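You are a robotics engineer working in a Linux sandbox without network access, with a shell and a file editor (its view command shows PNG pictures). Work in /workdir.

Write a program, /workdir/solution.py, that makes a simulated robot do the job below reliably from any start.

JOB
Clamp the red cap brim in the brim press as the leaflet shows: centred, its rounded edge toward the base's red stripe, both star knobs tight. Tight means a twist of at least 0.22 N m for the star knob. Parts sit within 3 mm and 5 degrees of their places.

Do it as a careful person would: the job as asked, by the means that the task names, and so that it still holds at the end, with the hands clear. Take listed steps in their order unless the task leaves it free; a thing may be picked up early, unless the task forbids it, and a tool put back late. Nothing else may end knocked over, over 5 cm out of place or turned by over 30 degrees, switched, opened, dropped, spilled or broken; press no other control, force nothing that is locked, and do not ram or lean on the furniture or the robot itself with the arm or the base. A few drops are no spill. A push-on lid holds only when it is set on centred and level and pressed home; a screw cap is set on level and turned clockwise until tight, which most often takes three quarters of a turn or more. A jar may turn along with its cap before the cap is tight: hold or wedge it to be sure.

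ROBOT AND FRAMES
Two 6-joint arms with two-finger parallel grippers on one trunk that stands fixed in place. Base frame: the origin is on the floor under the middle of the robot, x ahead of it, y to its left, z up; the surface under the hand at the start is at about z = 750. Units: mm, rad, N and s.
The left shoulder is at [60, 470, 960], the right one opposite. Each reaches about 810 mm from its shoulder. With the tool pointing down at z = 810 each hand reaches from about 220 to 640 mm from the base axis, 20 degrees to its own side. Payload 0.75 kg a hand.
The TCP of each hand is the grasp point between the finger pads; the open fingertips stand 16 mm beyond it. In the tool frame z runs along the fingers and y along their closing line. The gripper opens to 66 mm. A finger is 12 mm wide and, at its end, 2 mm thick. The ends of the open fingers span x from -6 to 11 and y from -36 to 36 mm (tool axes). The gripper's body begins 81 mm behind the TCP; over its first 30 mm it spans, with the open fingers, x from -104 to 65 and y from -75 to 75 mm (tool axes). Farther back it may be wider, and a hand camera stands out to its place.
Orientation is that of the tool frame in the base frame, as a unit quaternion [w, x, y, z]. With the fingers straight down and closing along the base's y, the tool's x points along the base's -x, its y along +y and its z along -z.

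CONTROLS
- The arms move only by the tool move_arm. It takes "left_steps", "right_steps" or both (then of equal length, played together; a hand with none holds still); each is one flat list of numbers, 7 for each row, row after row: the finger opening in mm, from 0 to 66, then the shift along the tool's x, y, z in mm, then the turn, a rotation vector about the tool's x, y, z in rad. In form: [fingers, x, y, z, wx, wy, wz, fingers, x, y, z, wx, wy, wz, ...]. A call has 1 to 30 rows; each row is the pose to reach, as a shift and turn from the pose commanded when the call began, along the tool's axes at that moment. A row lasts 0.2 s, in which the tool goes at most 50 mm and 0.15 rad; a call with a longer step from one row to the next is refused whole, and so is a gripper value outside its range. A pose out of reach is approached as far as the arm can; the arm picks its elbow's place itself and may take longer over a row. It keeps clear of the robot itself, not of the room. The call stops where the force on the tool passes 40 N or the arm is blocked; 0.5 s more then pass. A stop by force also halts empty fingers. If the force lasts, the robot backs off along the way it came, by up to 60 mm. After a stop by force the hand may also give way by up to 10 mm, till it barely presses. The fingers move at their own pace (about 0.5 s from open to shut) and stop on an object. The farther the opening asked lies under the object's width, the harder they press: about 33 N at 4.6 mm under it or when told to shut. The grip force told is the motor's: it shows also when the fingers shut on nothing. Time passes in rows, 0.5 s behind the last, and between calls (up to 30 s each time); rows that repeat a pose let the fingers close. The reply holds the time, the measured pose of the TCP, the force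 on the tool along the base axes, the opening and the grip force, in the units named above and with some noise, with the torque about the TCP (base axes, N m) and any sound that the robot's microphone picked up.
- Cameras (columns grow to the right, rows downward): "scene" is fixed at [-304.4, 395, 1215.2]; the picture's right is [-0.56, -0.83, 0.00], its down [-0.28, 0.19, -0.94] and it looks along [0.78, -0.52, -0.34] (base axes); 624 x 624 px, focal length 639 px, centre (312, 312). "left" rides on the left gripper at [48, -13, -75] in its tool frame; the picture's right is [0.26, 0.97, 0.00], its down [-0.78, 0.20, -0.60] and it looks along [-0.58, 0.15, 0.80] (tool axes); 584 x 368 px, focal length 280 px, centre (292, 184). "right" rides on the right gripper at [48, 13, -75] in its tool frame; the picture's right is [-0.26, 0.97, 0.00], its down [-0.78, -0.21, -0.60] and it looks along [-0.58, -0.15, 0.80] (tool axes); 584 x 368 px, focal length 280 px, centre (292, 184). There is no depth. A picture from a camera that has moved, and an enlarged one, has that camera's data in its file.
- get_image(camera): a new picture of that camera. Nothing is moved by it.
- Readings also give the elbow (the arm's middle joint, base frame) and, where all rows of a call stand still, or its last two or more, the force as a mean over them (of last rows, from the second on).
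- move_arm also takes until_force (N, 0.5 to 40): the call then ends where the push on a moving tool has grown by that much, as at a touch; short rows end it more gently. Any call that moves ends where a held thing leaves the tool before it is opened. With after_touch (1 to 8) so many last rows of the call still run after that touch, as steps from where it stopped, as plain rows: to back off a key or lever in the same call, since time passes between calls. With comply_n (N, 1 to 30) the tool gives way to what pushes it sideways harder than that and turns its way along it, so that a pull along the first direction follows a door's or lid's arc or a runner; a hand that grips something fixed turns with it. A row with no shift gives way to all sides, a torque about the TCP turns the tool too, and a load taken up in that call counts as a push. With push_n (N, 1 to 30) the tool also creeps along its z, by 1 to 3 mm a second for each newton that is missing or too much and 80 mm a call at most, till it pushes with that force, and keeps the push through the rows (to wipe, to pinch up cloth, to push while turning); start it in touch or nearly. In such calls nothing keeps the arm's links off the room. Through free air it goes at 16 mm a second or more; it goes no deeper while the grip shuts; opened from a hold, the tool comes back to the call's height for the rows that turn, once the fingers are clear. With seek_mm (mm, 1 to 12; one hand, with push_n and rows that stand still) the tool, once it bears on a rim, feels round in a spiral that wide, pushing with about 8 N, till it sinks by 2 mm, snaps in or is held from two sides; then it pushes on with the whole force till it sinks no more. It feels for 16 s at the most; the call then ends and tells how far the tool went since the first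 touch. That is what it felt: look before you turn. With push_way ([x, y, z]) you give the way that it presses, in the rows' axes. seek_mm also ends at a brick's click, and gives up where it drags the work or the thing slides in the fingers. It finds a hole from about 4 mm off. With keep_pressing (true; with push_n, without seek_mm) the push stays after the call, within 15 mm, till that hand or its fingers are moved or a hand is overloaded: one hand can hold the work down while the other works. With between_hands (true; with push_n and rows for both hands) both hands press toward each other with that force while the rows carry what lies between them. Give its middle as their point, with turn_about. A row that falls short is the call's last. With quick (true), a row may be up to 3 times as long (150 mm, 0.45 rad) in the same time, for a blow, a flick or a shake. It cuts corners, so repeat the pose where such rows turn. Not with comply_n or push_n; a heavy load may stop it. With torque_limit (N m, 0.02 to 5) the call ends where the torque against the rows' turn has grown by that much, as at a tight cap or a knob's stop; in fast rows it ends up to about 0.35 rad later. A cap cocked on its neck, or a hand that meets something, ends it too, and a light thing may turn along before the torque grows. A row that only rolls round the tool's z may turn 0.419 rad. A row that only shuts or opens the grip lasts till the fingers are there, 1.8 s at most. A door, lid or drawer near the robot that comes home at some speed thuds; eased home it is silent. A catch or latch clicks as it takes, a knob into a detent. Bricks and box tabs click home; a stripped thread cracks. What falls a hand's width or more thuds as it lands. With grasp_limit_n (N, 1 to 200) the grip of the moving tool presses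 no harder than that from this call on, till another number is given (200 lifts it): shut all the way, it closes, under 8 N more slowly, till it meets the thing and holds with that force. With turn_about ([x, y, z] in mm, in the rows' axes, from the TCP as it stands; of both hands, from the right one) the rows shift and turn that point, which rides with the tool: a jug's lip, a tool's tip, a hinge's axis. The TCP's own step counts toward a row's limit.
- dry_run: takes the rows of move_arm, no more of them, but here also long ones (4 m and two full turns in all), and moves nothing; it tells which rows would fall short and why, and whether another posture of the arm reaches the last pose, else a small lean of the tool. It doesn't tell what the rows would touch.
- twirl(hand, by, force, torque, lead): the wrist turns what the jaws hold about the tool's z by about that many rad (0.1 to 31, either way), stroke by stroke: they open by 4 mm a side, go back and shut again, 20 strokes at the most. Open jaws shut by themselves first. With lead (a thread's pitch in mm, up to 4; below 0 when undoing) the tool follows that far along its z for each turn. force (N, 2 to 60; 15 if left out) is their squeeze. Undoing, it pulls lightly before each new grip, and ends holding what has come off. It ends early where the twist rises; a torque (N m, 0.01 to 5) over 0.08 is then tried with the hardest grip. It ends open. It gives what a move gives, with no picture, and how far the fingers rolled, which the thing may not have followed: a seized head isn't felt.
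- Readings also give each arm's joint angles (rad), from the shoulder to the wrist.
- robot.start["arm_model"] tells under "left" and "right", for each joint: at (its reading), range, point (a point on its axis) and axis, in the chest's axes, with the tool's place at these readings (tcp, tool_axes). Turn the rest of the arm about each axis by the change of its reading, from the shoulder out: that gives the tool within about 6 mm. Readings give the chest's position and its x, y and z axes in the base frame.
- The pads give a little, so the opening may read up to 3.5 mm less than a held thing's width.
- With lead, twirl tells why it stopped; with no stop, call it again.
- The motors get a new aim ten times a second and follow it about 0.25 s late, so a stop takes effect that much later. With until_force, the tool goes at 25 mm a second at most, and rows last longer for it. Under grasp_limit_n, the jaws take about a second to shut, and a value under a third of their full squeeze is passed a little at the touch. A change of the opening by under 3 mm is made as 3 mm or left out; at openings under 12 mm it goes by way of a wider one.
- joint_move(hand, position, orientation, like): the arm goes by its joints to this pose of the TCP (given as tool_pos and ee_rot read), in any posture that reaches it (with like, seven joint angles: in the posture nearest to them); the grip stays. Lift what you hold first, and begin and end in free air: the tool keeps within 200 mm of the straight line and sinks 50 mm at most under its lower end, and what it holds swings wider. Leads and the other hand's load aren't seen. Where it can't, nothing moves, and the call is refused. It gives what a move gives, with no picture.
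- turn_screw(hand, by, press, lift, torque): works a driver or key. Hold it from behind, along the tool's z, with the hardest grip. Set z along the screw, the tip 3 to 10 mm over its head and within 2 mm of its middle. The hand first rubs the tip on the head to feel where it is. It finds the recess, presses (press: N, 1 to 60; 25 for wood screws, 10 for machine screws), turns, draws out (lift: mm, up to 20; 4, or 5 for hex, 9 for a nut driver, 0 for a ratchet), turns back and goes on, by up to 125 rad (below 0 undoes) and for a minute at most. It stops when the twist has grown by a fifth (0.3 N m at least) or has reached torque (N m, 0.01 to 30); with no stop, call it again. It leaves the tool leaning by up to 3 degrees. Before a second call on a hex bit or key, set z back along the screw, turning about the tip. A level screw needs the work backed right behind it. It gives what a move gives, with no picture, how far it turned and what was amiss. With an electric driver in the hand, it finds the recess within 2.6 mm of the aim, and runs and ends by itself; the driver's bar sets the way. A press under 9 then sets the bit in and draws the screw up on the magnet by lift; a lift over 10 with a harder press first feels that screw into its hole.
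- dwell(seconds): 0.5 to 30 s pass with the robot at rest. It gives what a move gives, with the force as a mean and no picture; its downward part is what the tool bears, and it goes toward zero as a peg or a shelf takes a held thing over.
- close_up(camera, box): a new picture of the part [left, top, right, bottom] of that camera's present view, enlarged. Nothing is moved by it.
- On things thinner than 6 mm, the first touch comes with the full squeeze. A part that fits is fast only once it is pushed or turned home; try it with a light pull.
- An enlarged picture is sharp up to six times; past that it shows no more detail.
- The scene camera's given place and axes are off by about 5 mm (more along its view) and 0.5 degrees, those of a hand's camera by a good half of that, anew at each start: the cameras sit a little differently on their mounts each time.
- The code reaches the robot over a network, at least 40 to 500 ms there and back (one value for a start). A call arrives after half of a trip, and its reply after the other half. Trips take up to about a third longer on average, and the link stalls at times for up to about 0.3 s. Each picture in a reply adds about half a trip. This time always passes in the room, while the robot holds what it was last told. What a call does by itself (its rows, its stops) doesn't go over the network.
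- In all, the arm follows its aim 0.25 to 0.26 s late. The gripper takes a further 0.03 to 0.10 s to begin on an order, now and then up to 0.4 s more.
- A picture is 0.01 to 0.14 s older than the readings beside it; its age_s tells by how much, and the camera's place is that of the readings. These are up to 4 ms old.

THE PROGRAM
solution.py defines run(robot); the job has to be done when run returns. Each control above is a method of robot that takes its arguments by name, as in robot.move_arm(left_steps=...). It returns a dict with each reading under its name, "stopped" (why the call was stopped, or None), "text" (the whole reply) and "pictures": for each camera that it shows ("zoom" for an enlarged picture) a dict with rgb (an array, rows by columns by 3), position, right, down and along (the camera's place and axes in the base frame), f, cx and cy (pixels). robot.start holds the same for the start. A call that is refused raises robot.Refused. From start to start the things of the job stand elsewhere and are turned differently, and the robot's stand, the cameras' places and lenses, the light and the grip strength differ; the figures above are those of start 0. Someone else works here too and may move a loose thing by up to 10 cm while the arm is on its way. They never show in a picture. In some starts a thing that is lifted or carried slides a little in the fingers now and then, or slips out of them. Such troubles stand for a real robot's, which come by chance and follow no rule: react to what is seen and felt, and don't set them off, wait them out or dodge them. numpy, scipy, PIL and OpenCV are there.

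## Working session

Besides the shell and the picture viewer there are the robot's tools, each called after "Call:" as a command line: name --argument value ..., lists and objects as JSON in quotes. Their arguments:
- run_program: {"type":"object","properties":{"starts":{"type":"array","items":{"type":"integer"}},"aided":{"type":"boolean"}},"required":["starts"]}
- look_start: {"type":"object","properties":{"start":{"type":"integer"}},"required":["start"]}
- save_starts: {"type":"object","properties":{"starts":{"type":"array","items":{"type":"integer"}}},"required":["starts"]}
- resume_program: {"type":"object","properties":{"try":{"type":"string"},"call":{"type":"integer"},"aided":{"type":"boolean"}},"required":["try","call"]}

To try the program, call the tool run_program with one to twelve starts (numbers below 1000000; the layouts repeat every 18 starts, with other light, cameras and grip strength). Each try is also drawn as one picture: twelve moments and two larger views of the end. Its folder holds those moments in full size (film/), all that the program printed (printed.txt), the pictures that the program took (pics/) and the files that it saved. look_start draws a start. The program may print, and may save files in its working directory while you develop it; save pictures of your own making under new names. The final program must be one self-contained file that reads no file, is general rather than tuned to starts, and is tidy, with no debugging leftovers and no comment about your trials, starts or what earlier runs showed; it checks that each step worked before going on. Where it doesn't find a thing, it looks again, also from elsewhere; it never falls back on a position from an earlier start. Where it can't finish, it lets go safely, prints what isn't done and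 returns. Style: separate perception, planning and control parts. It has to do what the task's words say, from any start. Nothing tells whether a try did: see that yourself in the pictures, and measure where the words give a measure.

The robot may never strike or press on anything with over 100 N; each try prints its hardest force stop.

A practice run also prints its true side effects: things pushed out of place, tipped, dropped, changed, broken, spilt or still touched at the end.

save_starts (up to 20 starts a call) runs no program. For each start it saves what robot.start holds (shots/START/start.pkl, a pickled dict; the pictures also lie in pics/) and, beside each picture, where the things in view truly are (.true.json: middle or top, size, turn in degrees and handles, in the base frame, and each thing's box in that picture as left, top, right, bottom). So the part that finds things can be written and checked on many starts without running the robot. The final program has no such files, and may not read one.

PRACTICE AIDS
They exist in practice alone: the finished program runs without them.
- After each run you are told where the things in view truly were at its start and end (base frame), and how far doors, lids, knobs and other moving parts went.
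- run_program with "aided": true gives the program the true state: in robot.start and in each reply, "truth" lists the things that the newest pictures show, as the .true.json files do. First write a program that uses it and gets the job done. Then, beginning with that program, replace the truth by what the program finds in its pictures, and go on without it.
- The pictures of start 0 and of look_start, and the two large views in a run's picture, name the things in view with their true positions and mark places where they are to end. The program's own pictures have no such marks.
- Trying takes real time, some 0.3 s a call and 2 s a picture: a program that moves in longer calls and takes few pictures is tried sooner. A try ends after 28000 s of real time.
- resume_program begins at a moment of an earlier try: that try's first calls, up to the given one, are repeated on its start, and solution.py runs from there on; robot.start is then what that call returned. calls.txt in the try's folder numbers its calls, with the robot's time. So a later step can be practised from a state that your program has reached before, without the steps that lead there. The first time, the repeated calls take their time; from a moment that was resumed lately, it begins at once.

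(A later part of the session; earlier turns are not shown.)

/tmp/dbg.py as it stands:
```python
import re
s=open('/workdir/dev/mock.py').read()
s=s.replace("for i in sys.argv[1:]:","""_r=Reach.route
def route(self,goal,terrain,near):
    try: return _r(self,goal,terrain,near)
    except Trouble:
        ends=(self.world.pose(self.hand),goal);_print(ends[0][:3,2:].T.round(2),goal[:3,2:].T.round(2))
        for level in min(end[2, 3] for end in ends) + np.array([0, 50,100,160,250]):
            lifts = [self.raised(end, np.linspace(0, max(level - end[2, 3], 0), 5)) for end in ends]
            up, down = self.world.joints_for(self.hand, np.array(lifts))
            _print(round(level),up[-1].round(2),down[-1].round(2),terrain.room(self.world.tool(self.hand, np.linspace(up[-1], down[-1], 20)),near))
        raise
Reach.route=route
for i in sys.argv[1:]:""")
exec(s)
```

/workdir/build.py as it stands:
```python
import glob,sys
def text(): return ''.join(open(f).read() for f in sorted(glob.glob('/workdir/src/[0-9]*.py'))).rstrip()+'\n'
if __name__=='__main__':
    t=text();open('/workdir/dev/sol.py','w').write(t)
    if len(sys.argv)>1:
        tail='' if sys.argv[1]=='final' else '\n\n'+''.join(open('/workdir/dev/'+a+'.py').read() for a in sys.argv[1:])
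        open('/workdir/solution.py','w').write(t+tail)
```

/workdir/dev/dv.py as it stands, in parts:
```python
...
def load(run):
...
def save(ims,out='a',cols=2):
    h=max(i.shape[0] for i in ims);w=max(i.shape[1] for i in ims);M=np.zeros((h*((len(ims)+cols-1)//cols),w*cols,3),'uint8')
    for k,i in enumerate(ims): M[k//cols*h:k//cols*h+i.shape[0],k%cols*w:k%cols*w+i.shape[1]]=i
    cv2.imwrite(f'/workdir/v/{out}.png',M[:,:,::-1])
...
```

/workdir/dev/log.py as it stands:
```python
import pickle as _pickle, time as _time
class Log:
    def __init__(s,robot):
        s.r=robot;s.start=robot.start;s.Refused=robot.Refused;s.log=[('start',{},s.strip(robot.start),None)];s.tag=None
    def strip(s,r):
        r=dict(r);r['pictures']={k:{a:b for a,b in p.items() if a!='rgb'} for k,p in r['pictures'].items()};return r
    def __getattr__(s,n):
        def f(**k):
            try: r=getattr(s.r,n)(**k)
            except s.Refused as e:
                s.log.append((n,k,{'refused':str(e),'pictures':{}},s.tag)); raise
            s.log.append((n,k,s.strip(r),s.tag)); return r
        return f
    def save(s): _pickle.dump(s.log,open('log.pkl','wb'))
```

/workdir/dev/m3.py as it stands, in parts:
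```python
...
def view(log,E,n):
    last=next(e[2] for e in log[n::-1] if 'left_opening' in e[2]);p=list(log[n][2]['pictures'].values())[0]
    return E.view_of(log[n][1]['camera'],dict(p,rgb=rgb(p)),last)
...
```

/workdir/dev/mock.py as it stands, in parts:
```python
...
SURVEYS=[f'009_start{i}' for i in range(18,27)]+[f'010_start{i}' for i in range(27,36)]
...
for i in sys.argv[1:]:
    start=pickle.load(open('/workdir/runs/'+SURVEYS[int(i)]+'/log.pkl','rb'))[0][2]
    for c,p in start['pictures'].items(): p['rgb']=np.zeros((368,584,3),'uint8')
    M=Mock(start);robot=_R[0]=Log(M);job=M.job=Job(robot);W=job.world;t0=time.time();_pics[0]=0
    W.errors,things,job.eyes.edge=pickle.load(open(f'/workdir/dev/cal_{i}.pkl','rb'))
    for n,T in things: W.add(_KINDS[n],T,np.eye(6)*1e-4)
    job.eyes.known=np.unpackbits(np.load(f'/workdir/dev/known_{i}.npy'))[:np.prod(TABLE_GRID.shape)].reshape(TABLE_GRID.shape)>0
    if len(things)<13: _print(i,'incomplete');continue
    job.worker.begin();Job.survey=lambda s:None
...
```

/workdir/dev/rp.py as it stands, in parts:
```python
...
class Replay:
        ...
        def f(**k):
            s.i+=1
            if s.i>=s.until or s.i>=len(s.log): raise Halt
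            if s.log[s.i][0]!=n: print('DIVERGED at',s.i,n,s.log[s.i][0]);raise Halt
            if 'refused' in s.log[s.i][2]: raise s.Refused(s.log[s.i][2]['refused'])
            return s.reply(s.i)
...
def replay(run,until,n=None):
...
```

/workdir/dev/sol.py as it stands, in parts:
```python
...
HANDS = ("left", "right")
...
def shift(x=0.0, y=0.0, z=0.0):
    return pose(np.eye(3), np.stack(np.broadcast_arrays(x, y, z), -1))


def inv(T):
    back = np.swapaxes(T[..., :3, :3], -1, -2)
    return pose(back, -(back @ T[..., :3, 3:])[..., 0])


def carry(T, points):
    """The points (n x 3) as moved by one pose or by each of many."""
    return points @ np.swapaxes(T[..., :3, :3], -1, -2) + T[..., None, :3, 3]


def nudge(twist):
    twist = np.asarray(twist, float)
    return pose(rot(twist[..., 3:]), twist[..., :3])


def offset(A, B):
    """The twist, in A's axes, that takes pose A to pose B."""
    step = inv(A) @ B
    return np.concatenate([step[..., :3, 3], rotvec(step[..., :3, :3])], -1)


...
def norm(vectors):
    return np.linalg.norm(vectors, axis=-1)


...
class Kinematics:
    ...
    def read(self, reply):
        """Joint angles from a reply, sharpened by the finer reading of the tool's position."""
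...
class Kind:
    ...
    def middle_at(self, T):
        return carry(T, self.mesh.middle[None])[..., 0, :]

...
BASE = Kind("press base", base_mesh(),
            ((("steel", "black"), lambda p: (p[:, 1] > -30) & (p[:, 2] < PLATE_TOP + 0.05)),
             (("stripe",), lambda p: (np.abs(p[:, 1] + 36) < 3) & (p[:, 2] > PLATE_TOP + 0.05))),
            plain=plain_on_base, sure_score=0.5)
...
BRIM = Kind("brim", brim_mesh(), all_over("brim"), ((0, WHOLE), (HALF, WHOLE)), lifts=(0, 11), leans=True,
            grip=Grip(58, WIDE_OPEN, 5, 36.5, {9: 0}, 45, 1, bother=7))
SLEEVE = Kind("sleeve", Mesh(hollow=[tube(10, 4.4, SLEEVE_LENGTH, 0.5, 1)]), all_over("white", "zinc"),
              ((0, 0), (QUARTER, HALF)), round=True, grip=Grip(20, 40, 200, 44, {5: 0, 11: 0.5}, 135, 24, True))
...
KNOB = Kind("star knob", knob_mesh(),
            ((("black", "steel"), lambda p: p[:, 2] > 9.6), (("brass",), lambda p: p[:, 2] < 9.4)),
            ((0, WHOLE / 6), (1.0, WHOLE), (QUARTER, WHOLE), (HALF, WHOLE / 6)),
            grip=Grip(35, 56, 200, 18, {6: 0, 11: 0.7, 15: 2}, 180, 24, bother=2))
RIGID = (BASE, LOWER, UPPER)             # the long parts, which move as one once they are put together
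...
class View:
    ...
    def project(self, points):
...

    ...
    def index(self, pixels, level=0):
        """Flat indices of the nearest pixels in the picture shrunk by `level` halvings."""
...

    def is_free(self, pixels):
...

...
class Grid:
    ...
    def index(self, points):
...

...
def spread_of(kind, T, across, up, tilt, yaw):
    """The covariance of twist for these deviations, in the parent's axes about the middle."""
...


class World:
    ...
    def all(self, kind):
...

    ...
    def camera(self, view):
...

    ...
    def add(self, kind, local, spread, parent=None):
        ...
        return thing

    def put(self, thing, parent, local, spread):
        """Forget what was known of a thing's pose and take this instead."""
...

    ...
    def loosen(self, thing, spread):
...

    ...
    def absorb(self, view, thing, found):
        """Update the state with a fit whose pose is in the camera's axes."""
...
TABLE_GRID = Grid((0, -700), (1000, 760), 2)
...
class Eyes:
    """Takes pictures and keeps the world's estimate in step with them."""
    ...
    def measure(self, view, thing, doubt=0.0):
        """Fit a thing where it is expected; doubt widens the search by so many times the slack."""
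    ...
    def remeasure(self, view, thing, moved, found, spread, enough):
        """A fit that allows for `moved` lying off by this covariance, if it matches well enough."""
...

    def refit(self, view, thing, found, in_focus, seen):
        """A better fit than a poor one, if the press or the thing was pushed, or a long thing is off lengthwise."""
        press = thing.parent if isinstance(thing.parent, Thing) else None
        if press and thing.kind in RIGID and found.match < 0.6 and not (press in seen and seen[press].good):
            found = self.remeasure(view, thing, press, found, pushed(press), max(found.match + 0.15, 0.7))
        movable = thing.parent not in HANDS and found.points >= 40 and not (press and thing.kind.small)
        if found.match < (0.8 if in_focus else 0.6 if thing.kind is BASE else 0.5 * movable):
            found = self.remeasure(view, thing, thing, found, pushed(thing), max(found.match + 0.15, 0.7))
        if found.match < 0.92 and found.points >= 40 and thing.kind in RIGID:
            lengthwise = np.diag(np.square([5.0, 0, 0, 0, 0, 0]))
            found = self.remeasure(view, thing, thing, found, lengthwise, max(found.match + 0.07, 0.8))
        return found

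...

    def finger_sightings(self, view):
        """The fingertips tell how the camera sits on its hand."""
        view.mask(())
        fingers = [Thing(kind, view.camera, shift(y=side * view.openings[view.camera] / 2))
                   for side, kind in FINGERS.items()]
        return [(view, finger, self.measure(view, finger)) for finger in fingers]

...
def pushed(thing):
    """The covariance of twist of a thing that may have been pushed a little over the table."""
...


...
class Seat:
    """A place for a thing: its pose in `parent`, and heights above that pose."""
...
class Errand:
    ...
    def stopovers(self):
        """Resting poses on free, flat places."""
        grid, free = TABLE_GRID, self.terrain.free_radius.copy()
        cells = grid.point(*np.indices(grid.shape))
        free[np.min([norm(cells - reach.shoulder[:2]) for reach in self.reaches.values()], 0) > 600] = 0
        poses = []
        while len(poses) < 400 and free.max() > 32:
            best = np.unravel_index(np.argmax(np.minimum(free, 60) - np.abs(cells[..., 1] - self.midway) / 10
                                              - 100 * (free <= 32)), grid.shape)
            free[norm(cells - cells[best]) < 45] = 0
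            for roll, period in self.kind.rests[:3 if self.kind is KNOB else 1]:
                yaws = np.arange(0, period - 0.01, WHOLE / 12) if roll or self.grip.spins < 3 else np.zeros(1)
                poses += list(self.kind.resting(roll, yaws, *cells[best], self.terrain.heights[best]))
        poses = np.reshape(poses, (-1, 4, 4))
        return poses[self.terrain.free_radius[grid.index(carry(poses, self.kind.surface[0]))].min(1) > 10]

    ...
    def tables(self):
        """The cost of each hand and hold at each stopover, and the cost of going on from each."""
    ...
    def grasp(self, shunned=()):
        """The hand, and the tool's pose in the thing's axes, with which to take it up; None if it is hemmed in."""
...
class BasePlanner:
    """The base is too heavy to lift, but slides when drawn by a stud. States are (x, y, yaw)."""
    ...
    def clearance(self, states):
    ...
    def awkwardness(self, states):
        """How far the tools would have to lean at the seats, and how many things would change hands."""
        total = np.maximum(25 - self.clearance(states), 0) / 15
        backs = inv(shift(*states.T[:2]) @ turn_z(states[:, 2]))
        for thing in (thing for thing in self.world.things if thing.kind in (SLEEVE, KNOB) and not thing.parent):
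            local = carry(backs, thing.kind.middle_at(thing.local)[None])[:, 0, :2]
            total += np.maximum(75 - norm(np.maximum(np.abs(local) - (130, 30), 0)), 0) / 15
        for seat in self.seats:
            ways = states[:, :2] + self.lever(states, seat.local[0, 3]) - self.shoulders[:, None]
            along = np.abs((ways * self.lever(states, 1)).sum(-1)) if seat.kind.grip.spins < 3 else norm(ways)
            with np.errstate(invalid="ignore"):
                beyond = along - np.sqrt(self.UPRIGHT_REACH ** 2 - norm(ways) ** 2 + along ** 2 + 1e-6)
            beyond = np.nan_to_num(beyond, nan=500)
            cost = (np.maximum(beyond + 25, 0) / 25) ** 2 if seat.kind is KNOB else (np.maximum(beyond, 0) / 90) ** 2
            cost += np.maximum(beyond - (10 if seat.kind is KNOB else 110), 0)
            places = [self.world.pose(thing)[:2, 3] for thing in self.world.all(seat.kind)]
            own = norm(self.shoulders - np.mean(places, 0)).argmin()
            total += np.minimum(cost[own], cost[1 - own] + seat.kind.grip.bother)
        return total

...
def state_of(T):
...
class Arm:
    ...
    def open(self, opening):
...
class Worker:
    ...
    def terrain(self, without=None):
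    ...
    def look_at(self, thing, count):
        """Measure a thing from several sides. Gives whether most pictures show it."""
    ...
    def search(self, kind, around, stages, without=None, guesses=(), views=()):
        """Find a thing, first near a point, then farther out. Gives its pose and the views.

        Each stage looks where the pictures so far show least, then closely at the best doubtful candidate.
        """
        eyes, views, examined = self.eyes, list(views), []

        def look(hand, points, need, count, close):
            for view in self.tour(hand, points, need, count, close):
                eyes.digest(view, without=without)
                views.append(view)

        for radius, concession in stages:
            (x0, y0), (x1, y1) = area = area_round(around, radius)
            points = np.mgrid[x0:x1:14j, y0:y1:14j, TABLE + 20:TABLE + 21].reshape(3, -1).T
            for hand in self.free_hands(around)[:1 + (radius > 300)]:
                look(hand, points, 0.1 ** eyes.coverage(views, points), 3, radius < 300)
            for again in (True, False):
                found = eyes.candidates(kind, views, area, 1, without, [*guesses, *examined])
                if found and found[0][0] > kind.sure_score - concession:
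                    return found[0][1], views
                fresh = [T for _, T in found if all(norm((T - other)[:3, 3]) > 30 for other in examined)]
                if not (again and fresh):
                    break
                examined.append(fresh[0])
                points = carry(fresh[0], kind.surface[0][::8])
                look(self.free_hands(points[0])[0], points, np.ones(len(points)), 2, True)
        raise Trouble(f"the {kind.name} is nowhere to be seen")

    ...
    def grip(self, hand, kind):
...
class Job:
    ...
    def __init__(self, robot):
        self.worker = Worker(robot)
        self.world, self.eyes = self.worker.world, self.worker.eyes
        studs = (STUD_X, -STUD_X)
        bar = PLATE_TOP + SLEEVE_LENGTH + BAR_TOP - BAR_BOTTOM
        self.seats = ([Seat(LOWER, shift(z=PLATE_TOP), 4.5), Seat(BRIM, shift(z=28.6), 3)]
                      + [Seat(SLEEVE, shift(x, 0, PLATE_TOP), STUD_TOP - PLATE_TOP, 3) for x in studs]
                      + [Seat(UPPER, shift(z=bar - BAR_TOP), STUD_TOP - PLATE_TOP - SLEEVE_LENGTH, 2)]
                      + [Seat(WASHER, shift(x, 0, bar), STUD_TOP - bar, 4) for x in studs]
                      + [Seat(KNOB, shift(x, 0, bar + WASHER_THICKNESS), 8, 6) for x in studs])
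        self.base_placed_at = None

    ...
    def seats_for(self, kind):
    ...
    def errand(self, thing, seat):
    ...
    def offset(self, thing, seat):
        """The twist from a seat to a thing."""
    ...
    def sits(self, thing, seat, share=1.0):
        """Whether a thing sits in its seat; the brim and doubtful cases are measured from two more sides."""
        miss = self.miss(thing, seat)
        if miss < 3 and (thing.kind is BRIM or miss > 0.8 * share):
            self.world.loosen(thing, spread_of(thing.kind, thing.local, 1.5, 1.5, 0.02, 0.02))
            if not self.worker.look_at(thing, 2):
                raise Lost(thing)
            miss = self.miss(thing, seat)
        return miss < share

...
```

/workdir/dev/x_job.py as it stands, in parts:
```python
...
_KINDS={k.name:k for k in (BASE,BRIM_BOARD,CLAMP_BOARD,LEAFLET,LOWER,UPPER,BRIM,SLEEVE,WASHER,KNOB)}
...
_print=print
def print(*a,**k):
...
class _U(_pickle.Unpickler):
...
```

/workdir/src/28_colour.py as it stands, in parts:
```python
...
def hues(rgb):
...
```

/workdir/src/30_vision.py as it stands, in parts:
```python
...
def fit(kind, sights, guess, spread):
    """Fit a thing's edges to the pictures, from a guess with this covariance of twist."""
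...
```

View /workdir/v/b.png

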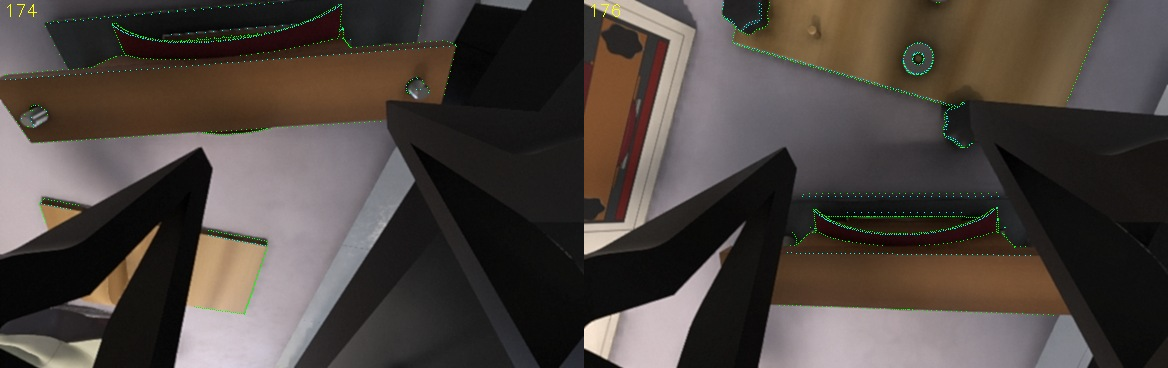

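View /workdir/v/a.png

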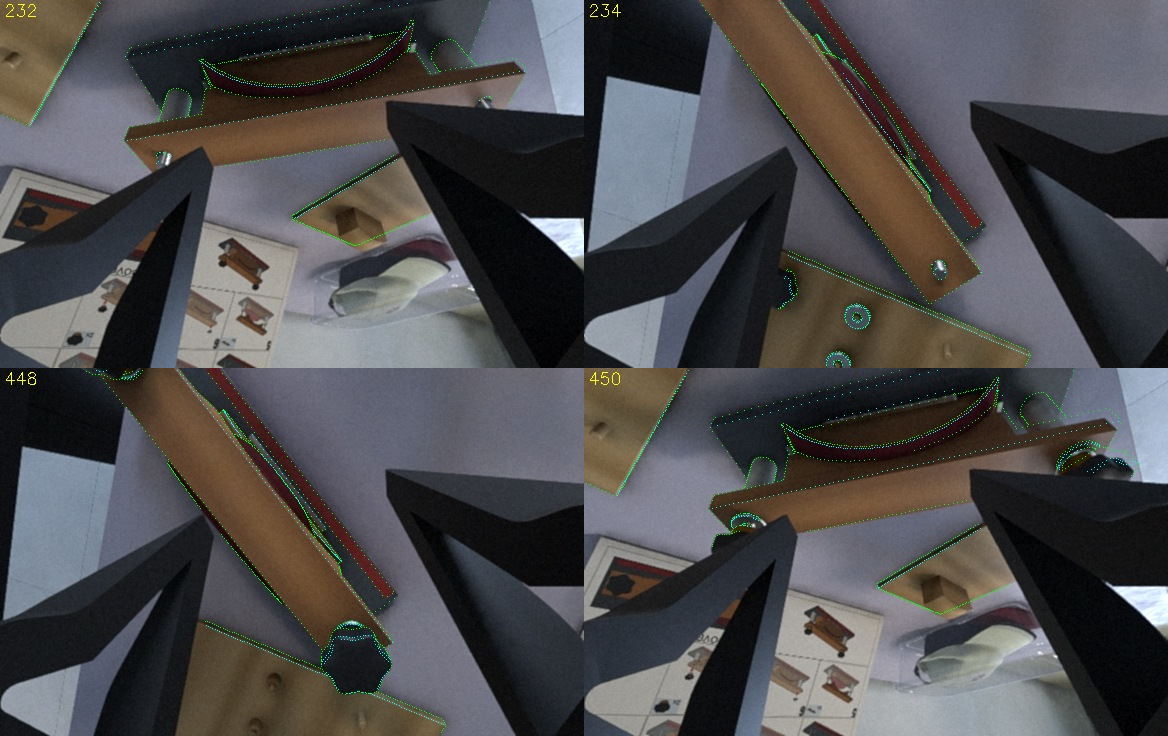

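```bash
cd /workdir && cp -r src src_bak_ctx9 && python - <<'E'
import sys;sys.path.insert(0,'/workdir/dev');from ed import *
cut('40','    def refit(self, view','    def finger_sightings','''    def refit(self, view, thing, moved, found, limit):
        """A better fit than one under the limit, if `moved` was pushed; a long thing may also be off lengthwise."""
        if found.match < limit:
            found = self.remeasure(view, thing, moved, found, pushed(moved), max(found.match + 0.15, 0.7))
        if found.match < 0.92 and found.points >= 40 and thing.kind in RIGID:
            lengthwise = np.diag(np.square([5.0, 0, 0, 0, 0, 0]))
            found = self.remeasure(view, thing, moved, found, lengthwise, max(found.match + 0.07, 0.8))
        return found

    def track_press(self, view, base, focus):
        """The press moves as one, so it is placed by the long part of it that fits best. Gives that part's fit."""
        fits = {part: self.measure(view, part) for part in self.world.things
                if part.kind in RIGID and base in (part, part.parent) and (part is base or part is not focus)}
        for part in sorted(fits, key=lambda part: -fits[part].match * min(fits[part].points, 80)):
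            if fits[part].points >= 20:
                found = self.refit(view, part, base, fits[part], 0.8 if base is focus else 0.6)
                if found.good:
                    self.world.absorb(view, part, found)
                    return {part: found}
        return {}

    def digest(self, view, focus=None, without=None):
        """Update all that a picture shows, the large things first. Gives the fit of each thing in view."""
        base = self.world.all(BASE)[0] if self.world.all(BASE) else None
        seen = self.track_press(view, base, focus) if base and base is not without else {}
        for thing in sorted(self.world.things, key=lambda thing: -thing.kind.mesh.radius):
            if thing in seen or (without and without in (thing, thing.parent)):
                continue
            if (found := self.measure(view, thing)).points < 20:
                continue
            if thing is not base and (thing is focus or thing.kind is BRIM or thing.parent in (None, *HANDS)):
                loose = thing.parent not in HANDS and found.points >= 40
                found = self.refit(view, thing, thing, found, 0.8 if thing is focus else 0.5 * loose)
            seen[thing] = found
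            if found.good:
                self.world.absorb(view, thing, found)
        return seen

''')
sub('50','self.kind.rests[:3 if self.kind is KNOB else 1]','self.kind.rests[:{KNOB: 3, SLEEVE: 2}.get(self.kind, 1)]')
sub('50','''            total += np.minimum(cost[own], cost[1 - own] + seat.kind.grip.bother)''','''            change = seat.kind.grip.bother if seat.kind.small else 30   # there is seldom room to put a large thing
            total += np.minimum(cost[own], cost[1 - own] + change)''')
sub('65','''                if found and found[0][0] > kind.sure_score - concession:
''','''                unmoved = bool(found and without) and norm(kind.middle_at(found[0][1]) - around) < 6
                if found and found[0][0] > kind.sure_score - max(concession, 0.15 * unmoved):
''')
sub('70','''            self.world.loosen(thing, spread_of(thing.kind, thing.local, 1.5, 1.5, 0.02, 0.02))
            if not self.worker.look_at(thing, 2):''','''            if thing.kind is BRIM and miss < 1.5:   # on the mould, it can only have slid and turned
                local = seat.local @ nudge(self.offset(thing, seat) * (1, 1, 0, 0, 0, 1))
                self.world.put(thing, self.base, local, spread_of(BRIM, local, 1.5, 0.3, 0.01, 0.02))
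            else:
                self.world.loosen(thing, spread_of(thing.kind, thing.local, 1.5, 1.5, 0.02, 0.02))
            if not self.worker.look_at(thing, 2):''')
sub('70','Seat(BRIM, shift(z=28.6), 3)','Seat(BRIM, shift(z=28.9), 3)')
E
python build.py; sed -n 1,400p src/30_vision.py | grep -n -A22 "^class Fit"; cat dev/dv.py | head -30
```

```text
199:class Fit:
200-    """A fitted pose. A twist x from it costs x'Hx / 2 - g'x, with H information and g pull."""
201-    pose: np.ndarray
202-    information: np.ndarray = field(default_factory=lambda: np.zeros((6, 6)))
203-    pull: np.ndarray = field(default_factory=lambda: np.zeros(6))
204-    points: int = 0        # points of the rim in view
205-    match: float = 0.0     # the share of them that lie on an edge
206-    enough: float = 0.55
207-
208-    @property
209-    def good(self):
210-        return self.points >= 20 and self.match >= self.enough
211-
212-
213-def search(kind, sights, T, spread):
214-    """The pose whose rim best agrees with the pictures, among those the covariance allows."""
215-    outlines = [Outline(kind, T, sight, 260) for sight in sights]
216-    outlines = [outline for outline in outlines if outline.rim.sum() > 5]
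217-    if not outlines:
218-        return T
219-    slopes = np.vstack([outline.slopes[outline.rim] for outline in outlines])
220-    root = np.linalg.cholesky(spread)
221-    motion = (slopes @ root).T @ (slopes @ root) / len(slopes)
"""dev helpers"""
from sol import *
import pickle,glob,json,os,sys,time
np.set_printoptions(precision=2,suppress=True,linewidth=220)
def load(run):
    run=run if run[0]=='/' else '/workdir/runs/'+run
    log=pickle.load(open(run+'/log.pkl','rb'))
    fs=sorted([f for f in glob.glob(run+'/pics/*.png') if not f.split('/')[-1].startswith('000_')],key=lambda f:int(f.split('/')[-1].split('_')[0]))
    k=0
    for c,p in log[0][2]['pictures'].items(): p['file']=run+f'/pics/000_{c}.png'
    for e in log[1:]:
        for c,p in e[2]['pictures'].items(): p['file']=fs[k]; k+=1
    return log
def rgb(p): return cv2.imread(p['file'])[:,:,::-1].copy()
def save(ims,out='a',cols=2):
    h=max(i.shape[0] for i in ims);w=max(i.shape[1] for i in ims);M=np.zeros((h*((len(ims)+cols-1)//cols),w*cols,3),'uint8')
    for k,i in enumerate(ims): M[k//cols*h:k//cols*h+i.shape[0],k%cols*w:k%cols*w+i.shape[1]]=i
    cv2.imwrite(f'/workdir/v/{out}.png',M[:,:,::-1])
NAMES={'press base':BASE,'brim board':BRIM_BOARD,'clamp board':CLAMP_BOARD,'lower mould':LOWER,'upper mould':UPPER,'cap brim':BRIM,'stop sleeve':SLEEVE,'washer':WASHER,'star knob':KNOB,'brim press leaflet':LEAFLET}
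SURVEYS=[f'009_start{i}' for i in range(18,27)]+[f'010_start{i}' for i in range(27,36)]
def truth_of(log):
    out=[]
    for e in log:
        for t in e[2].get('truth',[]):
            if 'yaw' in t and not any(o['name']==t['name'] and norm(np.subtract(o['centre'],t['centre']))<15 for o in out): out.append(t)
    return out
def truth_pose(t):
    k=NAMES[t['name']];yaw=np.radians(t['yaw'])+{BRIM_BOARD:np.pi/2,CLAMP_BOARD:np.pi/2,KNOB:np.pi/6}.get(k,0)
    if t['tilt'] not in(0,180): return None
    return k.resting(np.radians(t['tilt']),yaw,*t['centre'][:2],t['foot_top_z'][0])
```

```bash
cd /workdir && python - <<'E'
import sys;sys.path.insert(0,'/workdir/dev');from ed import *
cut('40','    def track_press(self, view','    def finger_sightings','''    def track_press(self, view, base, doubted, limit):
        """The press moves as one, so it is placed by the long part of it that fits best. Gives that part's fit."""
        fits = {part: self.measure(view, part) for part in self.world.things
                if part is base or (part.parent is base and part.kind in RIGID and part not in doubted)}
        for part in sorted(fits, key=lambda part: -fits[part].match * min(fits[part].points, 80)):
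            if fits[part].points >= 20 and (found := self.refit(view, part, base, fits[part], limit)).good:
                self.world.absorb(view, part, found)
                return {part: found}
        return {}

    def digest(self, view, focus=None, without=None):
        """Update all that a picture shows, the press first. Gives the fit of each thing in view."""
        base, press = next(iter(self.world.all(BASE)), None), {}
        if base is not None and base is not without:
            press = self.track_press(view, base, (focus, without), 0.8 if base is focus else 0.6)
        seen = dict(press)
        for thing in sorted(self.world.things, key=lambda thing: -thing.kind.mesh.radius):
            if thing in seen or (without and without in (thing, thing.parent)):
                continue
            found = self.measure(view, thing)
            if found.points < 20 or (thing is base and press and not found.good):
                continue
            if thing is not base and (thing is focus or thing.kind is BRIM or thing.parent is not base):
                loose = thing.parent not in HANDS and found.points >= 40
                found = self.refit(view, thing, thing, found, 0.8 if thing is focus else 0.5 * loose)
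            seen[thing] = found
            if found.good:
                self.world.absorb(view, thing, found)
        return seen

''')
E
python build.py; cd dev; cat > b10.py <<'E'
from rp import *
import sol
_d=Eyes.digest
def dg(s,v,*a,**k):
    o=_d(s,v,*a,**k)
    if v.n>=FROM: print(v.n,*['%s%d'%(t.kind.name[:4],100*f.match) for t,f in o.items()],state_of(s.world.all(BASE)[0].local).round(2))
    return o
Eyes.digest=dg
run,FROM,until=sys.argv[1],int(sys.argv[2]),int(sys.argv[3])
job=replay(run,until,FROM)
E
export OMP_NUM_THREADS=1; (timeout 550 python b10.py 027_start102 160 180 > o1.txt 2>&1 & timeout 550 python b10.py 027_start98 216 240 > o2.txt 2>&1; wait); cat o1.txt o2.txt | cut -c1-200
```

```text
   miss upper mould [ 35.9 278.9 -30.8] [ -0.4   0.2 -19.1]
160 clam100 uppe95 wash72 [348.25  32.32  -2.8 ]
164 clam100 uppe99 [348.25  32.32  -2.8 ]
166 leaf100 clam70 brim65 uppe95 star62 wash91 [348.24  32.31  -2.8 ]
168 pres91 leaf100 clam1 uppe94 brim100 star78 wash70 [348.05  32.22  -2.8 ]
172 pres93 leaf100 clam28 brim81 uppe97 lowe95 brim97 star100 wash82 [348.03  32.42  -2.8 ]
   miss upper mould [0.1 0.3 0.9] [-0.4 -0.4 -0.2]
   miss brim [-0.6  0.  -0.3] [0.  0.3 0. ]
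174 uppe93 brim78 lowe27 brim95 [348.32  32.38  -2.8 ]
176 uppe96 leaf100 clam56 lowe76 brim92 star67 star100 wash91 [348.3   32.27  -2.8 ]
   miss brim [-0.6  0.2 -0.1] [ 0.5  0.  -0.2]
   miss washer [-78.5 210.9 -63.4] [-0.4 -1.1 -3.9]
Trouble: the right arm fell short of its goal.
DIVERGED at 178 move_arm get_image
   miss upper mould [-219.2  194.5  -30. ] [-0.9 -0.4 32.1]
218 brim98 uppe89 brim95 [409.11 -47.77   2.52]
221 pres76 brim86 uppe91 [409.29 -47.66   2.52]
224 brim89 uppe93 brim100 [409.15 -47.73   2.52]
226 brim92 uppe94 brim100 [408.98 -47.54   2.52]
230 pres78 brim96 uppe95 brim95 [409.31 -47.66   2.52]
   miss upper mould [2.1 0.3 0.7] [-0.6  1.7  0. ]
   miss brim [-0.5 -0.3  0.5] [ 0.1 -0.5 -0.1]
232 uppe80 leaf80 clam91 brim53 pres57 lowe65 brim85 slee55 slee94 [408.86 -47.3    2.52]
234 pres96 clam97 uppe95 lowe53 brim85 star91 wash95 wash90 [408.82 -47.19   2.52]
   miss brim [ 0.1 -0.3 -0. ] [ 0.7 -0.1  0.1]
   miss washer [-279.8  149.8  -62.9] [ 0.6 -0.9  5.6]
Trouble: the right arm fell short of its goal.
DIVERGED at 236 move_arm get_image
```

```bash
cd /workdir/dev; cat > b9.py <<'E'
from rp import *
import time
_nd=BasePlanner.next_drag
def nd(s,base,fee):
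    r=_nd(s,base,fee);st=state_of(base.local)
    print('state',st[:2],np.degrees(st[2]),'awk',s.awkwardness(st[None]),'fee',fee,'->',r and (r[0],r[2],r[3]),flush=True);return r
BasePlanner.next_drag=nd
job=replay('027_start93',112,50)
E
cat > b8.py <<'E'
from rp import *
import time
job=replay('027_start105',163)
w,e,k=job.world,job.eyes,job.worker
seat=job.seats_for(SLEEVE)[1];u=seat.thing;t=time.time();er=job.errand(u,seat)
print(er.grasp(),len(er.stopovers),er.tables[0].round(1),time.time()-t)
E
export OMP_NUM_THREADS=1; (timeout 550 python b9.py > o1.txt 2>&1 & timeout 550 python b8.py > o2.txt 2>&1; wait); cat o1.txt o2.txt | cut -c1-250; awk -F'[][ ]' '$2>=138 && $2<=175' ../runs/026_start73/trace.txt | grep -vE " at (left|right) " | cut -c1-170 | head -30
```

```text
state [472.81  53.97] 179.56509404126655 awk [174.66] fee 1.5 -> ('left', np.float64(112.0), array([  0., 120.]))
state [462.1  123.26] 152.44483778391313 awk [142.15] fee 2.0999999999999996 -> ('left', np.float64(-112.0), array([  0., 144.]))
state [454.68 203.61] -175.79493109869267 awk [55.57] fee 2.9399999999999995 -> ('left', np.float64(112.0), array([ 118.79, -118.79]))
DIVERGED at 89 move_arm get_image
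   miss sleeve [-101.9  -99.3   -4.8] [60.2 66.3  4.5]
Trouble: the right arm was stopped: stopped in row 6 (right hand): the held thing left the tool; the commanded pose is now the measured one.
   miss sleeve [  3. -86.  -5.] [ 21.1 -86.8  -2.2]
('left', array([[ 0.  ,  1.  ,  0.  , -0.  ],
       [-0.26,  0.  , -0.97, 11.4 ],
       [-0.97, -0.  ,  0.26, 10.05],
       [ 0.  ,  0.  ,  0.  ,  1.  ]])) 384 [[12.   5.9 11.4  6.6 11.1  9.8 13.8  9.5 13.4  9.1 13.2  8.9 13.3  9.  13.3  9.   inf  9.2  inf  9.5  inf  9.9  2.7  3.4  2.1  2.8  2.2  2.2  1.8  1.1  0.9  0.9  0.9  0.8  3.2  3.2  3.1  3.1  3.1  3.1  0.2 
   0.5  1.   0.9  1.5  1.5  2.1  2.1  2.8  2.8 11.1  9.8 13.8  9.5 13.4  9.2 13.2  9.  13.3  8.9 13.3  9.   inf  9.2  inf  9.5  inf  9.9  inf 10.4  7.2  6.2]
 [ 7.2  2.2  4.9  3.6 11.2  9.9 13.7  9.4 13.4  9.1 13.3  9.  13.3  9.  13.4  9.1  inf  9.3  inf  9.6  inf 10.   3.3  3.3  1.9  2.   1.4  1.5  0.9  0.9  0.7  0.6  0.3  0.3  0.1  0.1  0.   0.   0.1  0.1  0.2  0.2  0.5
   0.5  1.   1.   1.5  1.5  2.2  2.1  2.9  2.9 11.2  9.9 13.7  9.5 13.4  9.1 13.3  9.  13.3  9.  13.4  9.1  inf  9.3  inf  9.6  inf 10.   inf 10.5  3.9  2.6]] 2.4547932147979736
[138 314s] see right 138 pres91 pres92 leaf97 B74 lowe86 lowe80 brim96 slee93
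[138 314s] PRINT    miss sleeve [-0.4  0.2  1. ] [-0.2  0.1 -0. ]
[138 314s] FILL sleeve
[138 314s] PRINT    miss sleeve [-139.4  -67.    -4.5] [ 47.9 -76.2   3.1]
[138 314s] TAKE right sleeve 
[140 324s] see right 140 pres71 pres71 leaf81 B97 slee88 star100
[142 327s] see right 142 leaf87 B90 slee87 star87
[143 330s] PRINT Trouble: the fingers came to rest 42 mm from their place at the sleeve.
[148 343s] see right 146 leaf78 B98 slee98
[148 343s] see right 148 pres3 pres18 pres7 B99 uppe97 brim0 brim0 slee88 star93 wash86 wash97
[148 343s] PRINT    miss sleeve [-183.9  -97.4   -4.7] [-47.5  76.3   3.3]
[148 343s] TAKE right sleeve 
[150 352s] see right 150 leaf57
[152 355s] see right 152 leaf60 B74 slee96
[156 361s] see right 156 leaf42 B100 slee53
[156 361s] SET_DOWN sleeve sleeve
[158 367s] see right 158 pres29 pres52 pres27 B0 brim35 brim55 slee91 wash92 wash90
[158 367s] PRINT Trouble: the press base is not where it should be.
[159 370s] REFIND press base 
[167 391s] see left 162 B44 B0 lowe32 lowe37 lowe28 brim22 brim32 slee76 star24 star38 wash44
[167 391s] see left 164 B52 B42 lowe35 lowe74 lowe73 brim21 brim74 slee10 star18 wash12 wash14
[167 391s] see left 167 B75 B23 lowe39 lowe49 lowe38 brim83 slee7
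[167 391s] cand press base 71@[399, -51, 796] 45@[385, -40, 796]
[167 391s] see left 162 pres73 pres73 B92 B2 lowe25 lowe67 lowe25 brim36 brim90 slee8 star30 star75 wash84
[167 391s] see left 164 pres28 pres72 pres74 B100 B0 lowe28 lowe49 lowe29 brim37 brim87 slee10 star94 wash84
[167 391s] see left 167 pres24 pres79 pres78 B100 B94 lowe49 lowe43 lowe62 brim37 brim81 slee3
[167 391s] SET_DOWN sleeve sleeve
[170 408s] see right 170 pres36 pres52 pres35 leaf95 B0 lowe27 lowe66 brim65 slee88
[172 411s] see right 172 pres50 pres84 pres59 B95 lowe17 lowe35 brim40 brim87 slee88
[175 416s] see right 175 pres37 pres68 pres30 leaf100 B97 lowe33 lowe63 brim90 slee88 star60
```

```bash
cd /workdir/dev; python - <<'E'
t=open('mock.py').read()
t=t.replace("""    start=pickle.load(open('/workdir/runs/'+SURVEYS[int(i)]+'/log.pkl','rb'))[0][2]""","""    run=glob.glob('/workdir/runs/'+(i if '_' in i else SURVEYS[int(i)]))[0]
    start=pickle.load(open(run+'/log.pkl','rb'))[0][2]""")
t=t.replace("""    W.errors,things,job.eyes.edge=pickle.load(open(f'/workdir/dev/cal_{i}.pkl','rb'))
    for n,T in things: W.add(_KINDS[n],T,np.eye(6)*1e-4)
    job.eyes.known=np.unpackbits(np.load(f'/workdir/dev/known_{i}.npy'))[:np.prod(TABLE_GRID.shape)].reshape(TABLE_GRID.shape)>0
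""","""    if '_' in i:
        old=_U(open(sorted(glob.glob(run+'/ck_*place_base*'),key=lambda f:int(f.split('ck_')[1].split('_')[0]))[0],'rb')).load()
        W.errors,things,job.eyes.edge,job.eyes.known=old.world.errors,[(t.kind.name,t.local) for t in old.world.things],old.eyes.edge,old.eyes.known
        i+=' L%d'%(int(i.split('start')[1])%18)
    else:
        W.errors,things,job.eyes.edge=pickle.load(open(f'/workdir/dev/cal_{i}.pkl','rb'))
        job.eyes.known=np.unpackbits(np.load(f'/workdir/dev/known_{i}.npy'))[:np.prod(TABLE_GRID.shape)].reshape(TABLE_GRID.shape)>0
    for n,T in things: W.add(_KINDS[n],T,np.eye(6)*1e-4)
""")
open('mock.py','w').write(t)
E
cat > all2.sh <<'E'
#!/bin/bash
export OMP_NUM_THREADS=1; cd /workdir/runs; L=($(ls -d $1)); n=${#L[@]}; cd ../dev
(python mock.py ${L[@]:0:$((n/2))} > o1.txt 2>&1 &  python mock.py ${L[@]:$((n/2))} > o2.txt 2>&1; wait); cat o1.txt o2.txt | grep -v "twist rose" | cut -c1-${2:-330} | head -60
E
chmod +x all2.sh; time ./all2.sh "02[4-7]_*" 240
```

```text
sol:2792: RuntimeWarning: invalid value encountered in arccos
024_start67 L13 Dl lowL0 briL0 sleR0 sleR0 uppR0 wasR0 wasR0 knoR0 T0.2 knoR0 T0.1 | 121 calls 67 pics 269s cpu 20s
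024_start68 L14 Dl lowL0 briL0 sleR0 sleR37 uppR7 wasR0 wasR30 knoR0 T0.2 knoR17* knoR22* knoL0 T0.2 | 140 calls 77 pics 325s cpu 23s
024_start69 L15 Dl Dl lowL0 briL0 sleR22 sleR52 uppR7 wasR22 wasR0 knoR7* knoL0 T0.4 knoR0 T0.2 | 154 calls 76 pics 375s cpu 30s
024_start70 L16 Dl Dl lowL0 briL0 sleR0 sleR15 uppR7 wasR0 wasR15 knoR0 T0.2 knoR7* knoL0 T0.2 | 135 calls 74 pics 300s cpu 21s
024_start71 L17 Dl lowL0 briL0 sleR29 sleR0 uppR7 wasR29 wasR0 knoL0 T0.1 knoR0 T0.2 | 126 calls 67 pics 278s cpu 18s
024_start72 L0 Dr Dr lowL7 briL7 sleR0 sleR0 uppR0 wasR0 wasR0 knoR0 T0.2 knoR0 T0.2 | 126 calls 69 pics 278s cpu 24s
Traceback (most recent call last):
  File "/workdir/dev/mock.py", line 72, in <module>
    old=_U(open(sorted(glob.glob(run+'/ck_*place_base*'),key=lambda f:int(f.split('ck_')[1].split('_')[0]))[0],'rb')).load()
                ~~~~~~~~~~~~~~~~~~~~~~~~~~~~~~~~~~~~~~~~~~~~~~~~~~~~~~~~~~~~~~~~~~~~~~~~~~~~~~~~~~~~~~~~~~~^^^
IndexError: list index out of range
026_start73 L1 Dr Dr lowL7 briL14 sleR7 sleR52 uppR0 wasR0 wasR7 knoR0 T0.3 knoR0 T0.3 | 128 calls 69 pics 289s cpu 24s
026_start74 L2 Dl Dl lowL0 briL0 sleR29 sleR0 uppR7 wasR29 wasR0 knoR7* knoL0 T0.3 knoR0 T0.2 | 137 calls 74 pics 312s cpu 27s
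026_start83 L11 Dl lowL15 briL0 sleR29* sleL0 sleR29 uppR22 wasL29 wasR0 knoL7* knoL0 T0.4 knoR44* knoR17* knoR22* knoR0 T0.3 | 173 calls 92 pics 399s cpu 49s
026_start84 L12 Dl Dl lowL0 briL0 sleR0 sleR29 uppR7 wasR0 wasR29 knoR0 T0.2 knoR0* knoL7* knoL0 T0.2 | 144 calls 79 pics 320s cpu 28s
026_start87 L15 Dl Dl lowL0 briL0 sleR22 sleR44 uppR7 wasR22 wasR0 knoR7* knoL0 T0.2 knoR0 T0.2 | 154 calls 76 pics 371s cpu 29s
026_start88 L16 Dl Dl lowL0 briL0 sleR0 sleR22 uppR7 wasR0 wasR15 knoR0 T0.2 knoR7* knoL0 T0.3 | 140 calls 74 pics 313s cpu 24s
026_start94 L4 lowL7 briL7 sleR0 sleL29 uppR22 wasR0 wasL22 knoR0 T0.1 knoR14* knoL0 T0.3 | 128 calls 70 pics 289s cpu 22s
027_start100 L10 Dl Dl Dl lowL0 briL0 sleR0 sleR52* sleL0 uppR22 wasR0 wasR0* wasL0 knoR0 T0.3 knoR22* knoL0 T0.1 | 172 calls 86 pics 414s cpu 31s
027_start102 L12 Dl Dl lowL0 briL0 sleR0 sleR29 uppR7 wasR0 wasR29 knoR0 T0.2 knoR0* knoL7* knoL0 T0.2 | 144 calls 79 pics 315s cpu 16s
027_start105 L15 Dl Dl lowL0 briL0 sleR22 sleR44 uppR7 wasR22 wasR7 knoR7* knoL0 T0.2 knoR0 T0.1 | 148 calls 76 pics 334s cpu 17s
027_start91 L1 Dr Dr lowL7 briL15 sleR7 sleR52 uppR0 wasR0 wasR7 knoR0 T0.1 knoR0 T0.3 | 127 calls 69 pics 285s cpu 14s
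027_start92 L2 Dl Dl lowL7 briL0 sleR30 sleR0 uppR0 wasR22 wasR0 knoR7* knoL0 T0.3 knoR0 T0.2 | 137 calls 74 pics 305s cpu 14s
027_start93 L3 Dl Dl Dl Dl Dl lowL0 briL0 sleR7 sleL29 uppR29 wasR0 wasR0* wasL22 knoR0 T0.2 knoR32* knoL15* knoL0 T0.2 | 183 calls 90 pics 425s cpu 23s
027_start98 L8 Dr Dr Dr lowL0* lowL22 briL22 sleR45 sleR7 uppR0 wasR0 wasR0 knoR45* knoR17* knoR30* knoR0 T0.3 knoR0 T0.2 | 170 calls 91 pics 394s cpu 25s
real	5m44.692s
user	7m45.533s
sys	0m11.355s
```

```bash
cd /workdir/dev; cat dbg.py; cat > dbg.py <<'E'
_nd=BasePlanner.next_drag
def nd(s,base,fee):
    r=_nd(s,base,fee);st=state_of(base.local)
    _print('state',st[:2].round(),np.degrees(st[2]).round(),'awk',s.awkwardness(st[None]).round(1),'clear',s.clearance(st[None]),'fee',round(fee,1),'->',r and (r[0],r[2],r[3].round()),flush=True)
    im=cv2.applyColorMap(((s.terrain.heights-750)*2.2).clip(0,255).astype('uint8'),cv2.COLORMAP_JET)
    i,j=TABLE_GRID.index(carry(base.local,BASE.cloud));im[i,j]=255
    IMS.append(im[::-1,::-1][100:420,100:520])
    M=np.zeros((640,1260,3),'uint8')
    for k,x in enumerate(IMS[:6]): M[k//3*320:k//3*320+320,k%3*420:k%3*420+420]=x
    cv2.imwrite('/workdir/v/a.png',M)
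    return r
IMS=[]
BasePlanner.next_drag=nd
E
OMP_NUM_THREADS=1 DBG=1 python mock.py 027_start93
```

```text
# exec'd by mock when DBG is set: explains failing grasps
_g=Errand.grasp;_done=set()
def _grasp(s,*a):
    try: return _g(s,*a)
    except Trouble:
        if s.thing not in _done:
            _done.add(s.thing);holds,fees=s.grip.holds;T=s.world.pose(s.thing)
            here=s.costs(T[None],holds,25)[:,0];seat=s.seat_costs(s.seat,holds)
            tools=(T@s.kind.twins[:,None]@holds).reshape(-1,4,4);dn=tools[:,2,2]<-.55
            _print(s.kind.name,T[:3,3].round(),'zaxis',T[:3,2].round(2),'here',here.min((1,2)).round(1),'seat',seat.min((1,2)).round(1),'stopovers',len(s.stopovers),'room',np.bincount(s.terrain.room(tools[dn],s.fingers),minlength=7),'togo',s.tables[0].min(1).round(1),'onward',s.tables[1].min(initial=99).round(1))
            _print(' here ok holds',np.flatnonzero(np.isfinite(here).any((0,1))),'togo ok',np.flatnonzero(np.isfinite(s.tables[0]).any(0)))
            im=cv2.applyColorMap(np.clip((s.terrain.heights-750)*2.5,0,255).astype('uint8'),cv2.COLORMAP_JET)
            for P in s.stopovers: im[TABLE_GRID.index(P[:3,3])]=255
            im[TABLE_GRID.index(carry(T,s.kind.cloud))]=(255,0,255)
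            cv2.imwrite('/workdir/v/t%s.png'%i,im[::-1,::-1][80:,60:-60])
        raise
Errand.grasp=_grasp
_nd=BasePlanner.next_drag
def _next(s,base,fee):
    D=s.drags(state_of(s.world.pose(base)),fee)
    if os.environ['DBG']=='2': _print(state_of(s.world.pose(base)).round(1),[None if d is None else (int(d[0]),*d[1].round().astype(int).tolist(),(s.hold(base,*d) or '-')[0][0]) for d in D[:7]])
    return _nd(s,base,fee)
BasePlanner.next_drag=_next
state [473.  54.] 180.0 awk [174.7] clear [28.63564213] fee 1.5 -> ('left', np.float64(112.0), array([  0., 120.]))
state [458. 119.] 150.0 awk [141.8] clear [34.] fee 2.1 -> ('left', np.float64(-112.0), array([  0., 156.]))
state [444. 202.] -171.0 awk [55.] clear [18.] fee 2.9 -> ('left', np.float64(112.0), array([  40., -151.]))
state [450. 117.] -133.0 awk [44.8] clear [18.] fee 4.1 -> ('left', np.float64(-112.0), array([-93.,  25.]))
state [396. 118.] -109.0 awk [31.6] clear [8.94427191] fee 5.8 -> ('left', np.float64(-112.0), array([-60.,   0.]))
state [365. 112.] -94.0 awk [19.5] clear [8.] fee 8.1 -> None
027_start93 L3 Dl(458,119,150) Dl(444,202,-171) Dl(450,117,-133) Dl(396,118,-109) Dl(365,112,-94) lowL0 briL0 sleR7 sleL29 uppR29 wasR0 wasR0* wasL22 knoR0 T0.2 knoR32* knoL15* knoL0 T0.2 | 183 calls 90 pics 425s cpu 27s
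```

View /workdir/v/a.png

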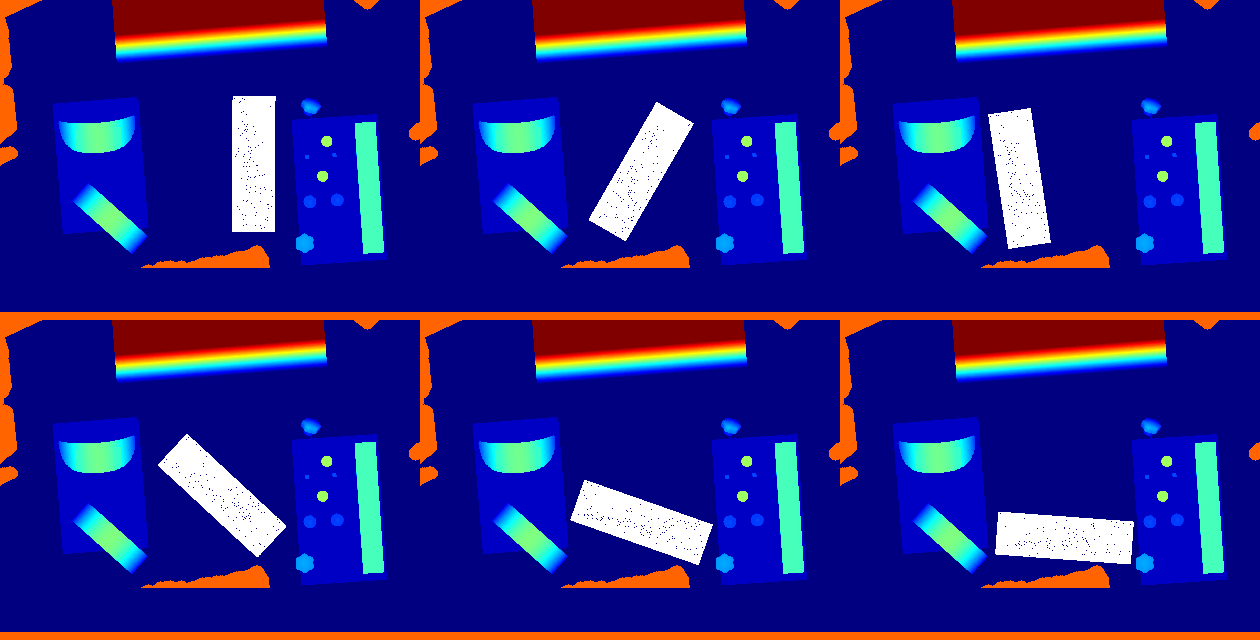

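```bash
cd /workdir; cat src/28_colour.py; cd dev; cat > b11.py <<'E'
from rp import *
_c=Eyes.chart
def ch(s,views):
    _c(s,views);ims=[]
    P=np.array([[265.,float(sys.argv[2]),750]])
    for v in views:
        L=carry(inv(s.world.camera(v)),P);px=v.project(L)
        if L[0,2]>0 and v.is_free(px)[0]:
            tint=(hues(v.rgb)-v.table)/(1.1,.06,.06);x,y=px[0].astype(int)
            print(v.camera,getattr(v,'n',0),tint[y,x].round(2))
            im=np.clip(v.rgb*1.3,0,255).astype('uint8').copy();cv2.circle(im,(x,y),6,(0,255,0),1);ims.append(cv2.resize(im,(438,276)))
    save(ims[:9],'a',3);raise Halt
Eyes.chart=ch
replay(sys.argv[1],45,0)
E
OMP_NUM_THREADS=1 python b11.py 027_start93 70
```

```text
# ======================================================================================
# Perception: colours
# ======================================================================================

# For each material, the mean of (log brightness, log red/green, log green/blue) relative
# to the table top, and the lower triangle of the root of their covariance.
COLOURS = {
    "table": ((-0.05, 0.00, 0.00), (0.220, 0.003, 0.019, 0.002, 0.008, 0.018)),
    "board": ((-0.31, 0.18, 0.41), (0.260, -0.008, 0.026, -0.028, 0.028, 0.036)),
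    "mould": ((-0.48, 0.32, 0.48), (0.260, -0.029, 0.030, -0.054, 0.040, 0.042)),
    "stripe": ((-0.72, 0.80, 0.11), (0.180, -0.100, 0.120, -0.011, 0.011, 0.028)),
    "brim": ((-0.83, 0.90, -0.10), (0.230, -0.050, 0.070, 0.000, -0.011, 0.028)),
    "steel": ((-0.71, -0.09, 0.02), (0.200, 0.011, 0.022, 0.008, 0.004, 0.020)),
    "black": ((-1.25, -0.03, 0.05), (0.280, -0.004, 0.034, -0.003, 0.016, 0.038)),
    "white": ((0.05, 0.00, 0.13), (0.300, -0.032, 0.038, -0.040, 0.045, 0.024)),
    "zinc": ((-0.20, -0.03, 0.09), (0.220, 0.001, 0.019, -0.004, 0.007, 0.019)),
    "brass": ((-0.75, 0.22, 0.75), (0.350, -0.010, 0.060, -0.030, 0.040, 0.130)),
}
HUES = np.array([[1 / 3, 1 / 3, 1 / 3], [1, -1, 0], [0, 1, -1]], np.float32)


def hues(rgb):
    return np.log(cv2.GaussianBlur(rgb.astype(np.float32), (0, 0), 0.8) + 3) @ HUES.T


def materials(rgb, table):
    """The probability of each material at each pixel, given the hues of the table top."""
    features = (hues(rgb) - np.float32(table)).reshape(-1, 3).T
    odds = {}
    for name, (mean, triangle) in COLOURS.items():
        root = np.zeros((3, 3), np.float32)
        root[np.tril_indices(3)] = triangle
        distance = np.square(np.linalg.inv(root) @ (features - np.float32(mean)[:, None])).sum(0)
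        odds[name] = (1 + distance / 8) ** -5.5 / root.diagonal().prod()
    total = sum(odds.values()) + 0.3
    return {name: (value / total).reshape(rgb.shape[:2]).astype(np.float16) for name, value in odds.items()}


def table_hues(samples):
    """The commonest colour among the brighter, less yellow samples of the work area."""
    bright = samples[samples[:, 0] > np.quantile(samples[:, 0], 0.4)]
    warmth = bright[:, 1] + bright[:, 2]
    mode = np.median(bright[warmth < np.quantile(warmth, 0.4)], axis=0)
    for _ in range(10):
        weights = np.exp(-0.5 * np.square((samples - mode) / (0.3, 0.04, 0.04)).sum(1))
        mode = weights @ samples / weights.sum()
    return mode

scene 3 [ 0.08 -0.56 -0.5 ]
left 5 [-0.03 -0.86 -0.95]
left 10 [-0.02 -0.96 -0.88]
left 12 [ 0.05 -0.98 -0.97]
right 15 [ 0.31 -0.42 -0.12]
right 17 [ 0.24 -0.45 -0.19]
right 26 [ 0.26 -0.17 -0.43]
right 28 [ 0.19 -0.39 -0.26]
left 35 [-0.03 -1.05 -0.83]
left 37 [-0.07 -1.18 -1.02]
```

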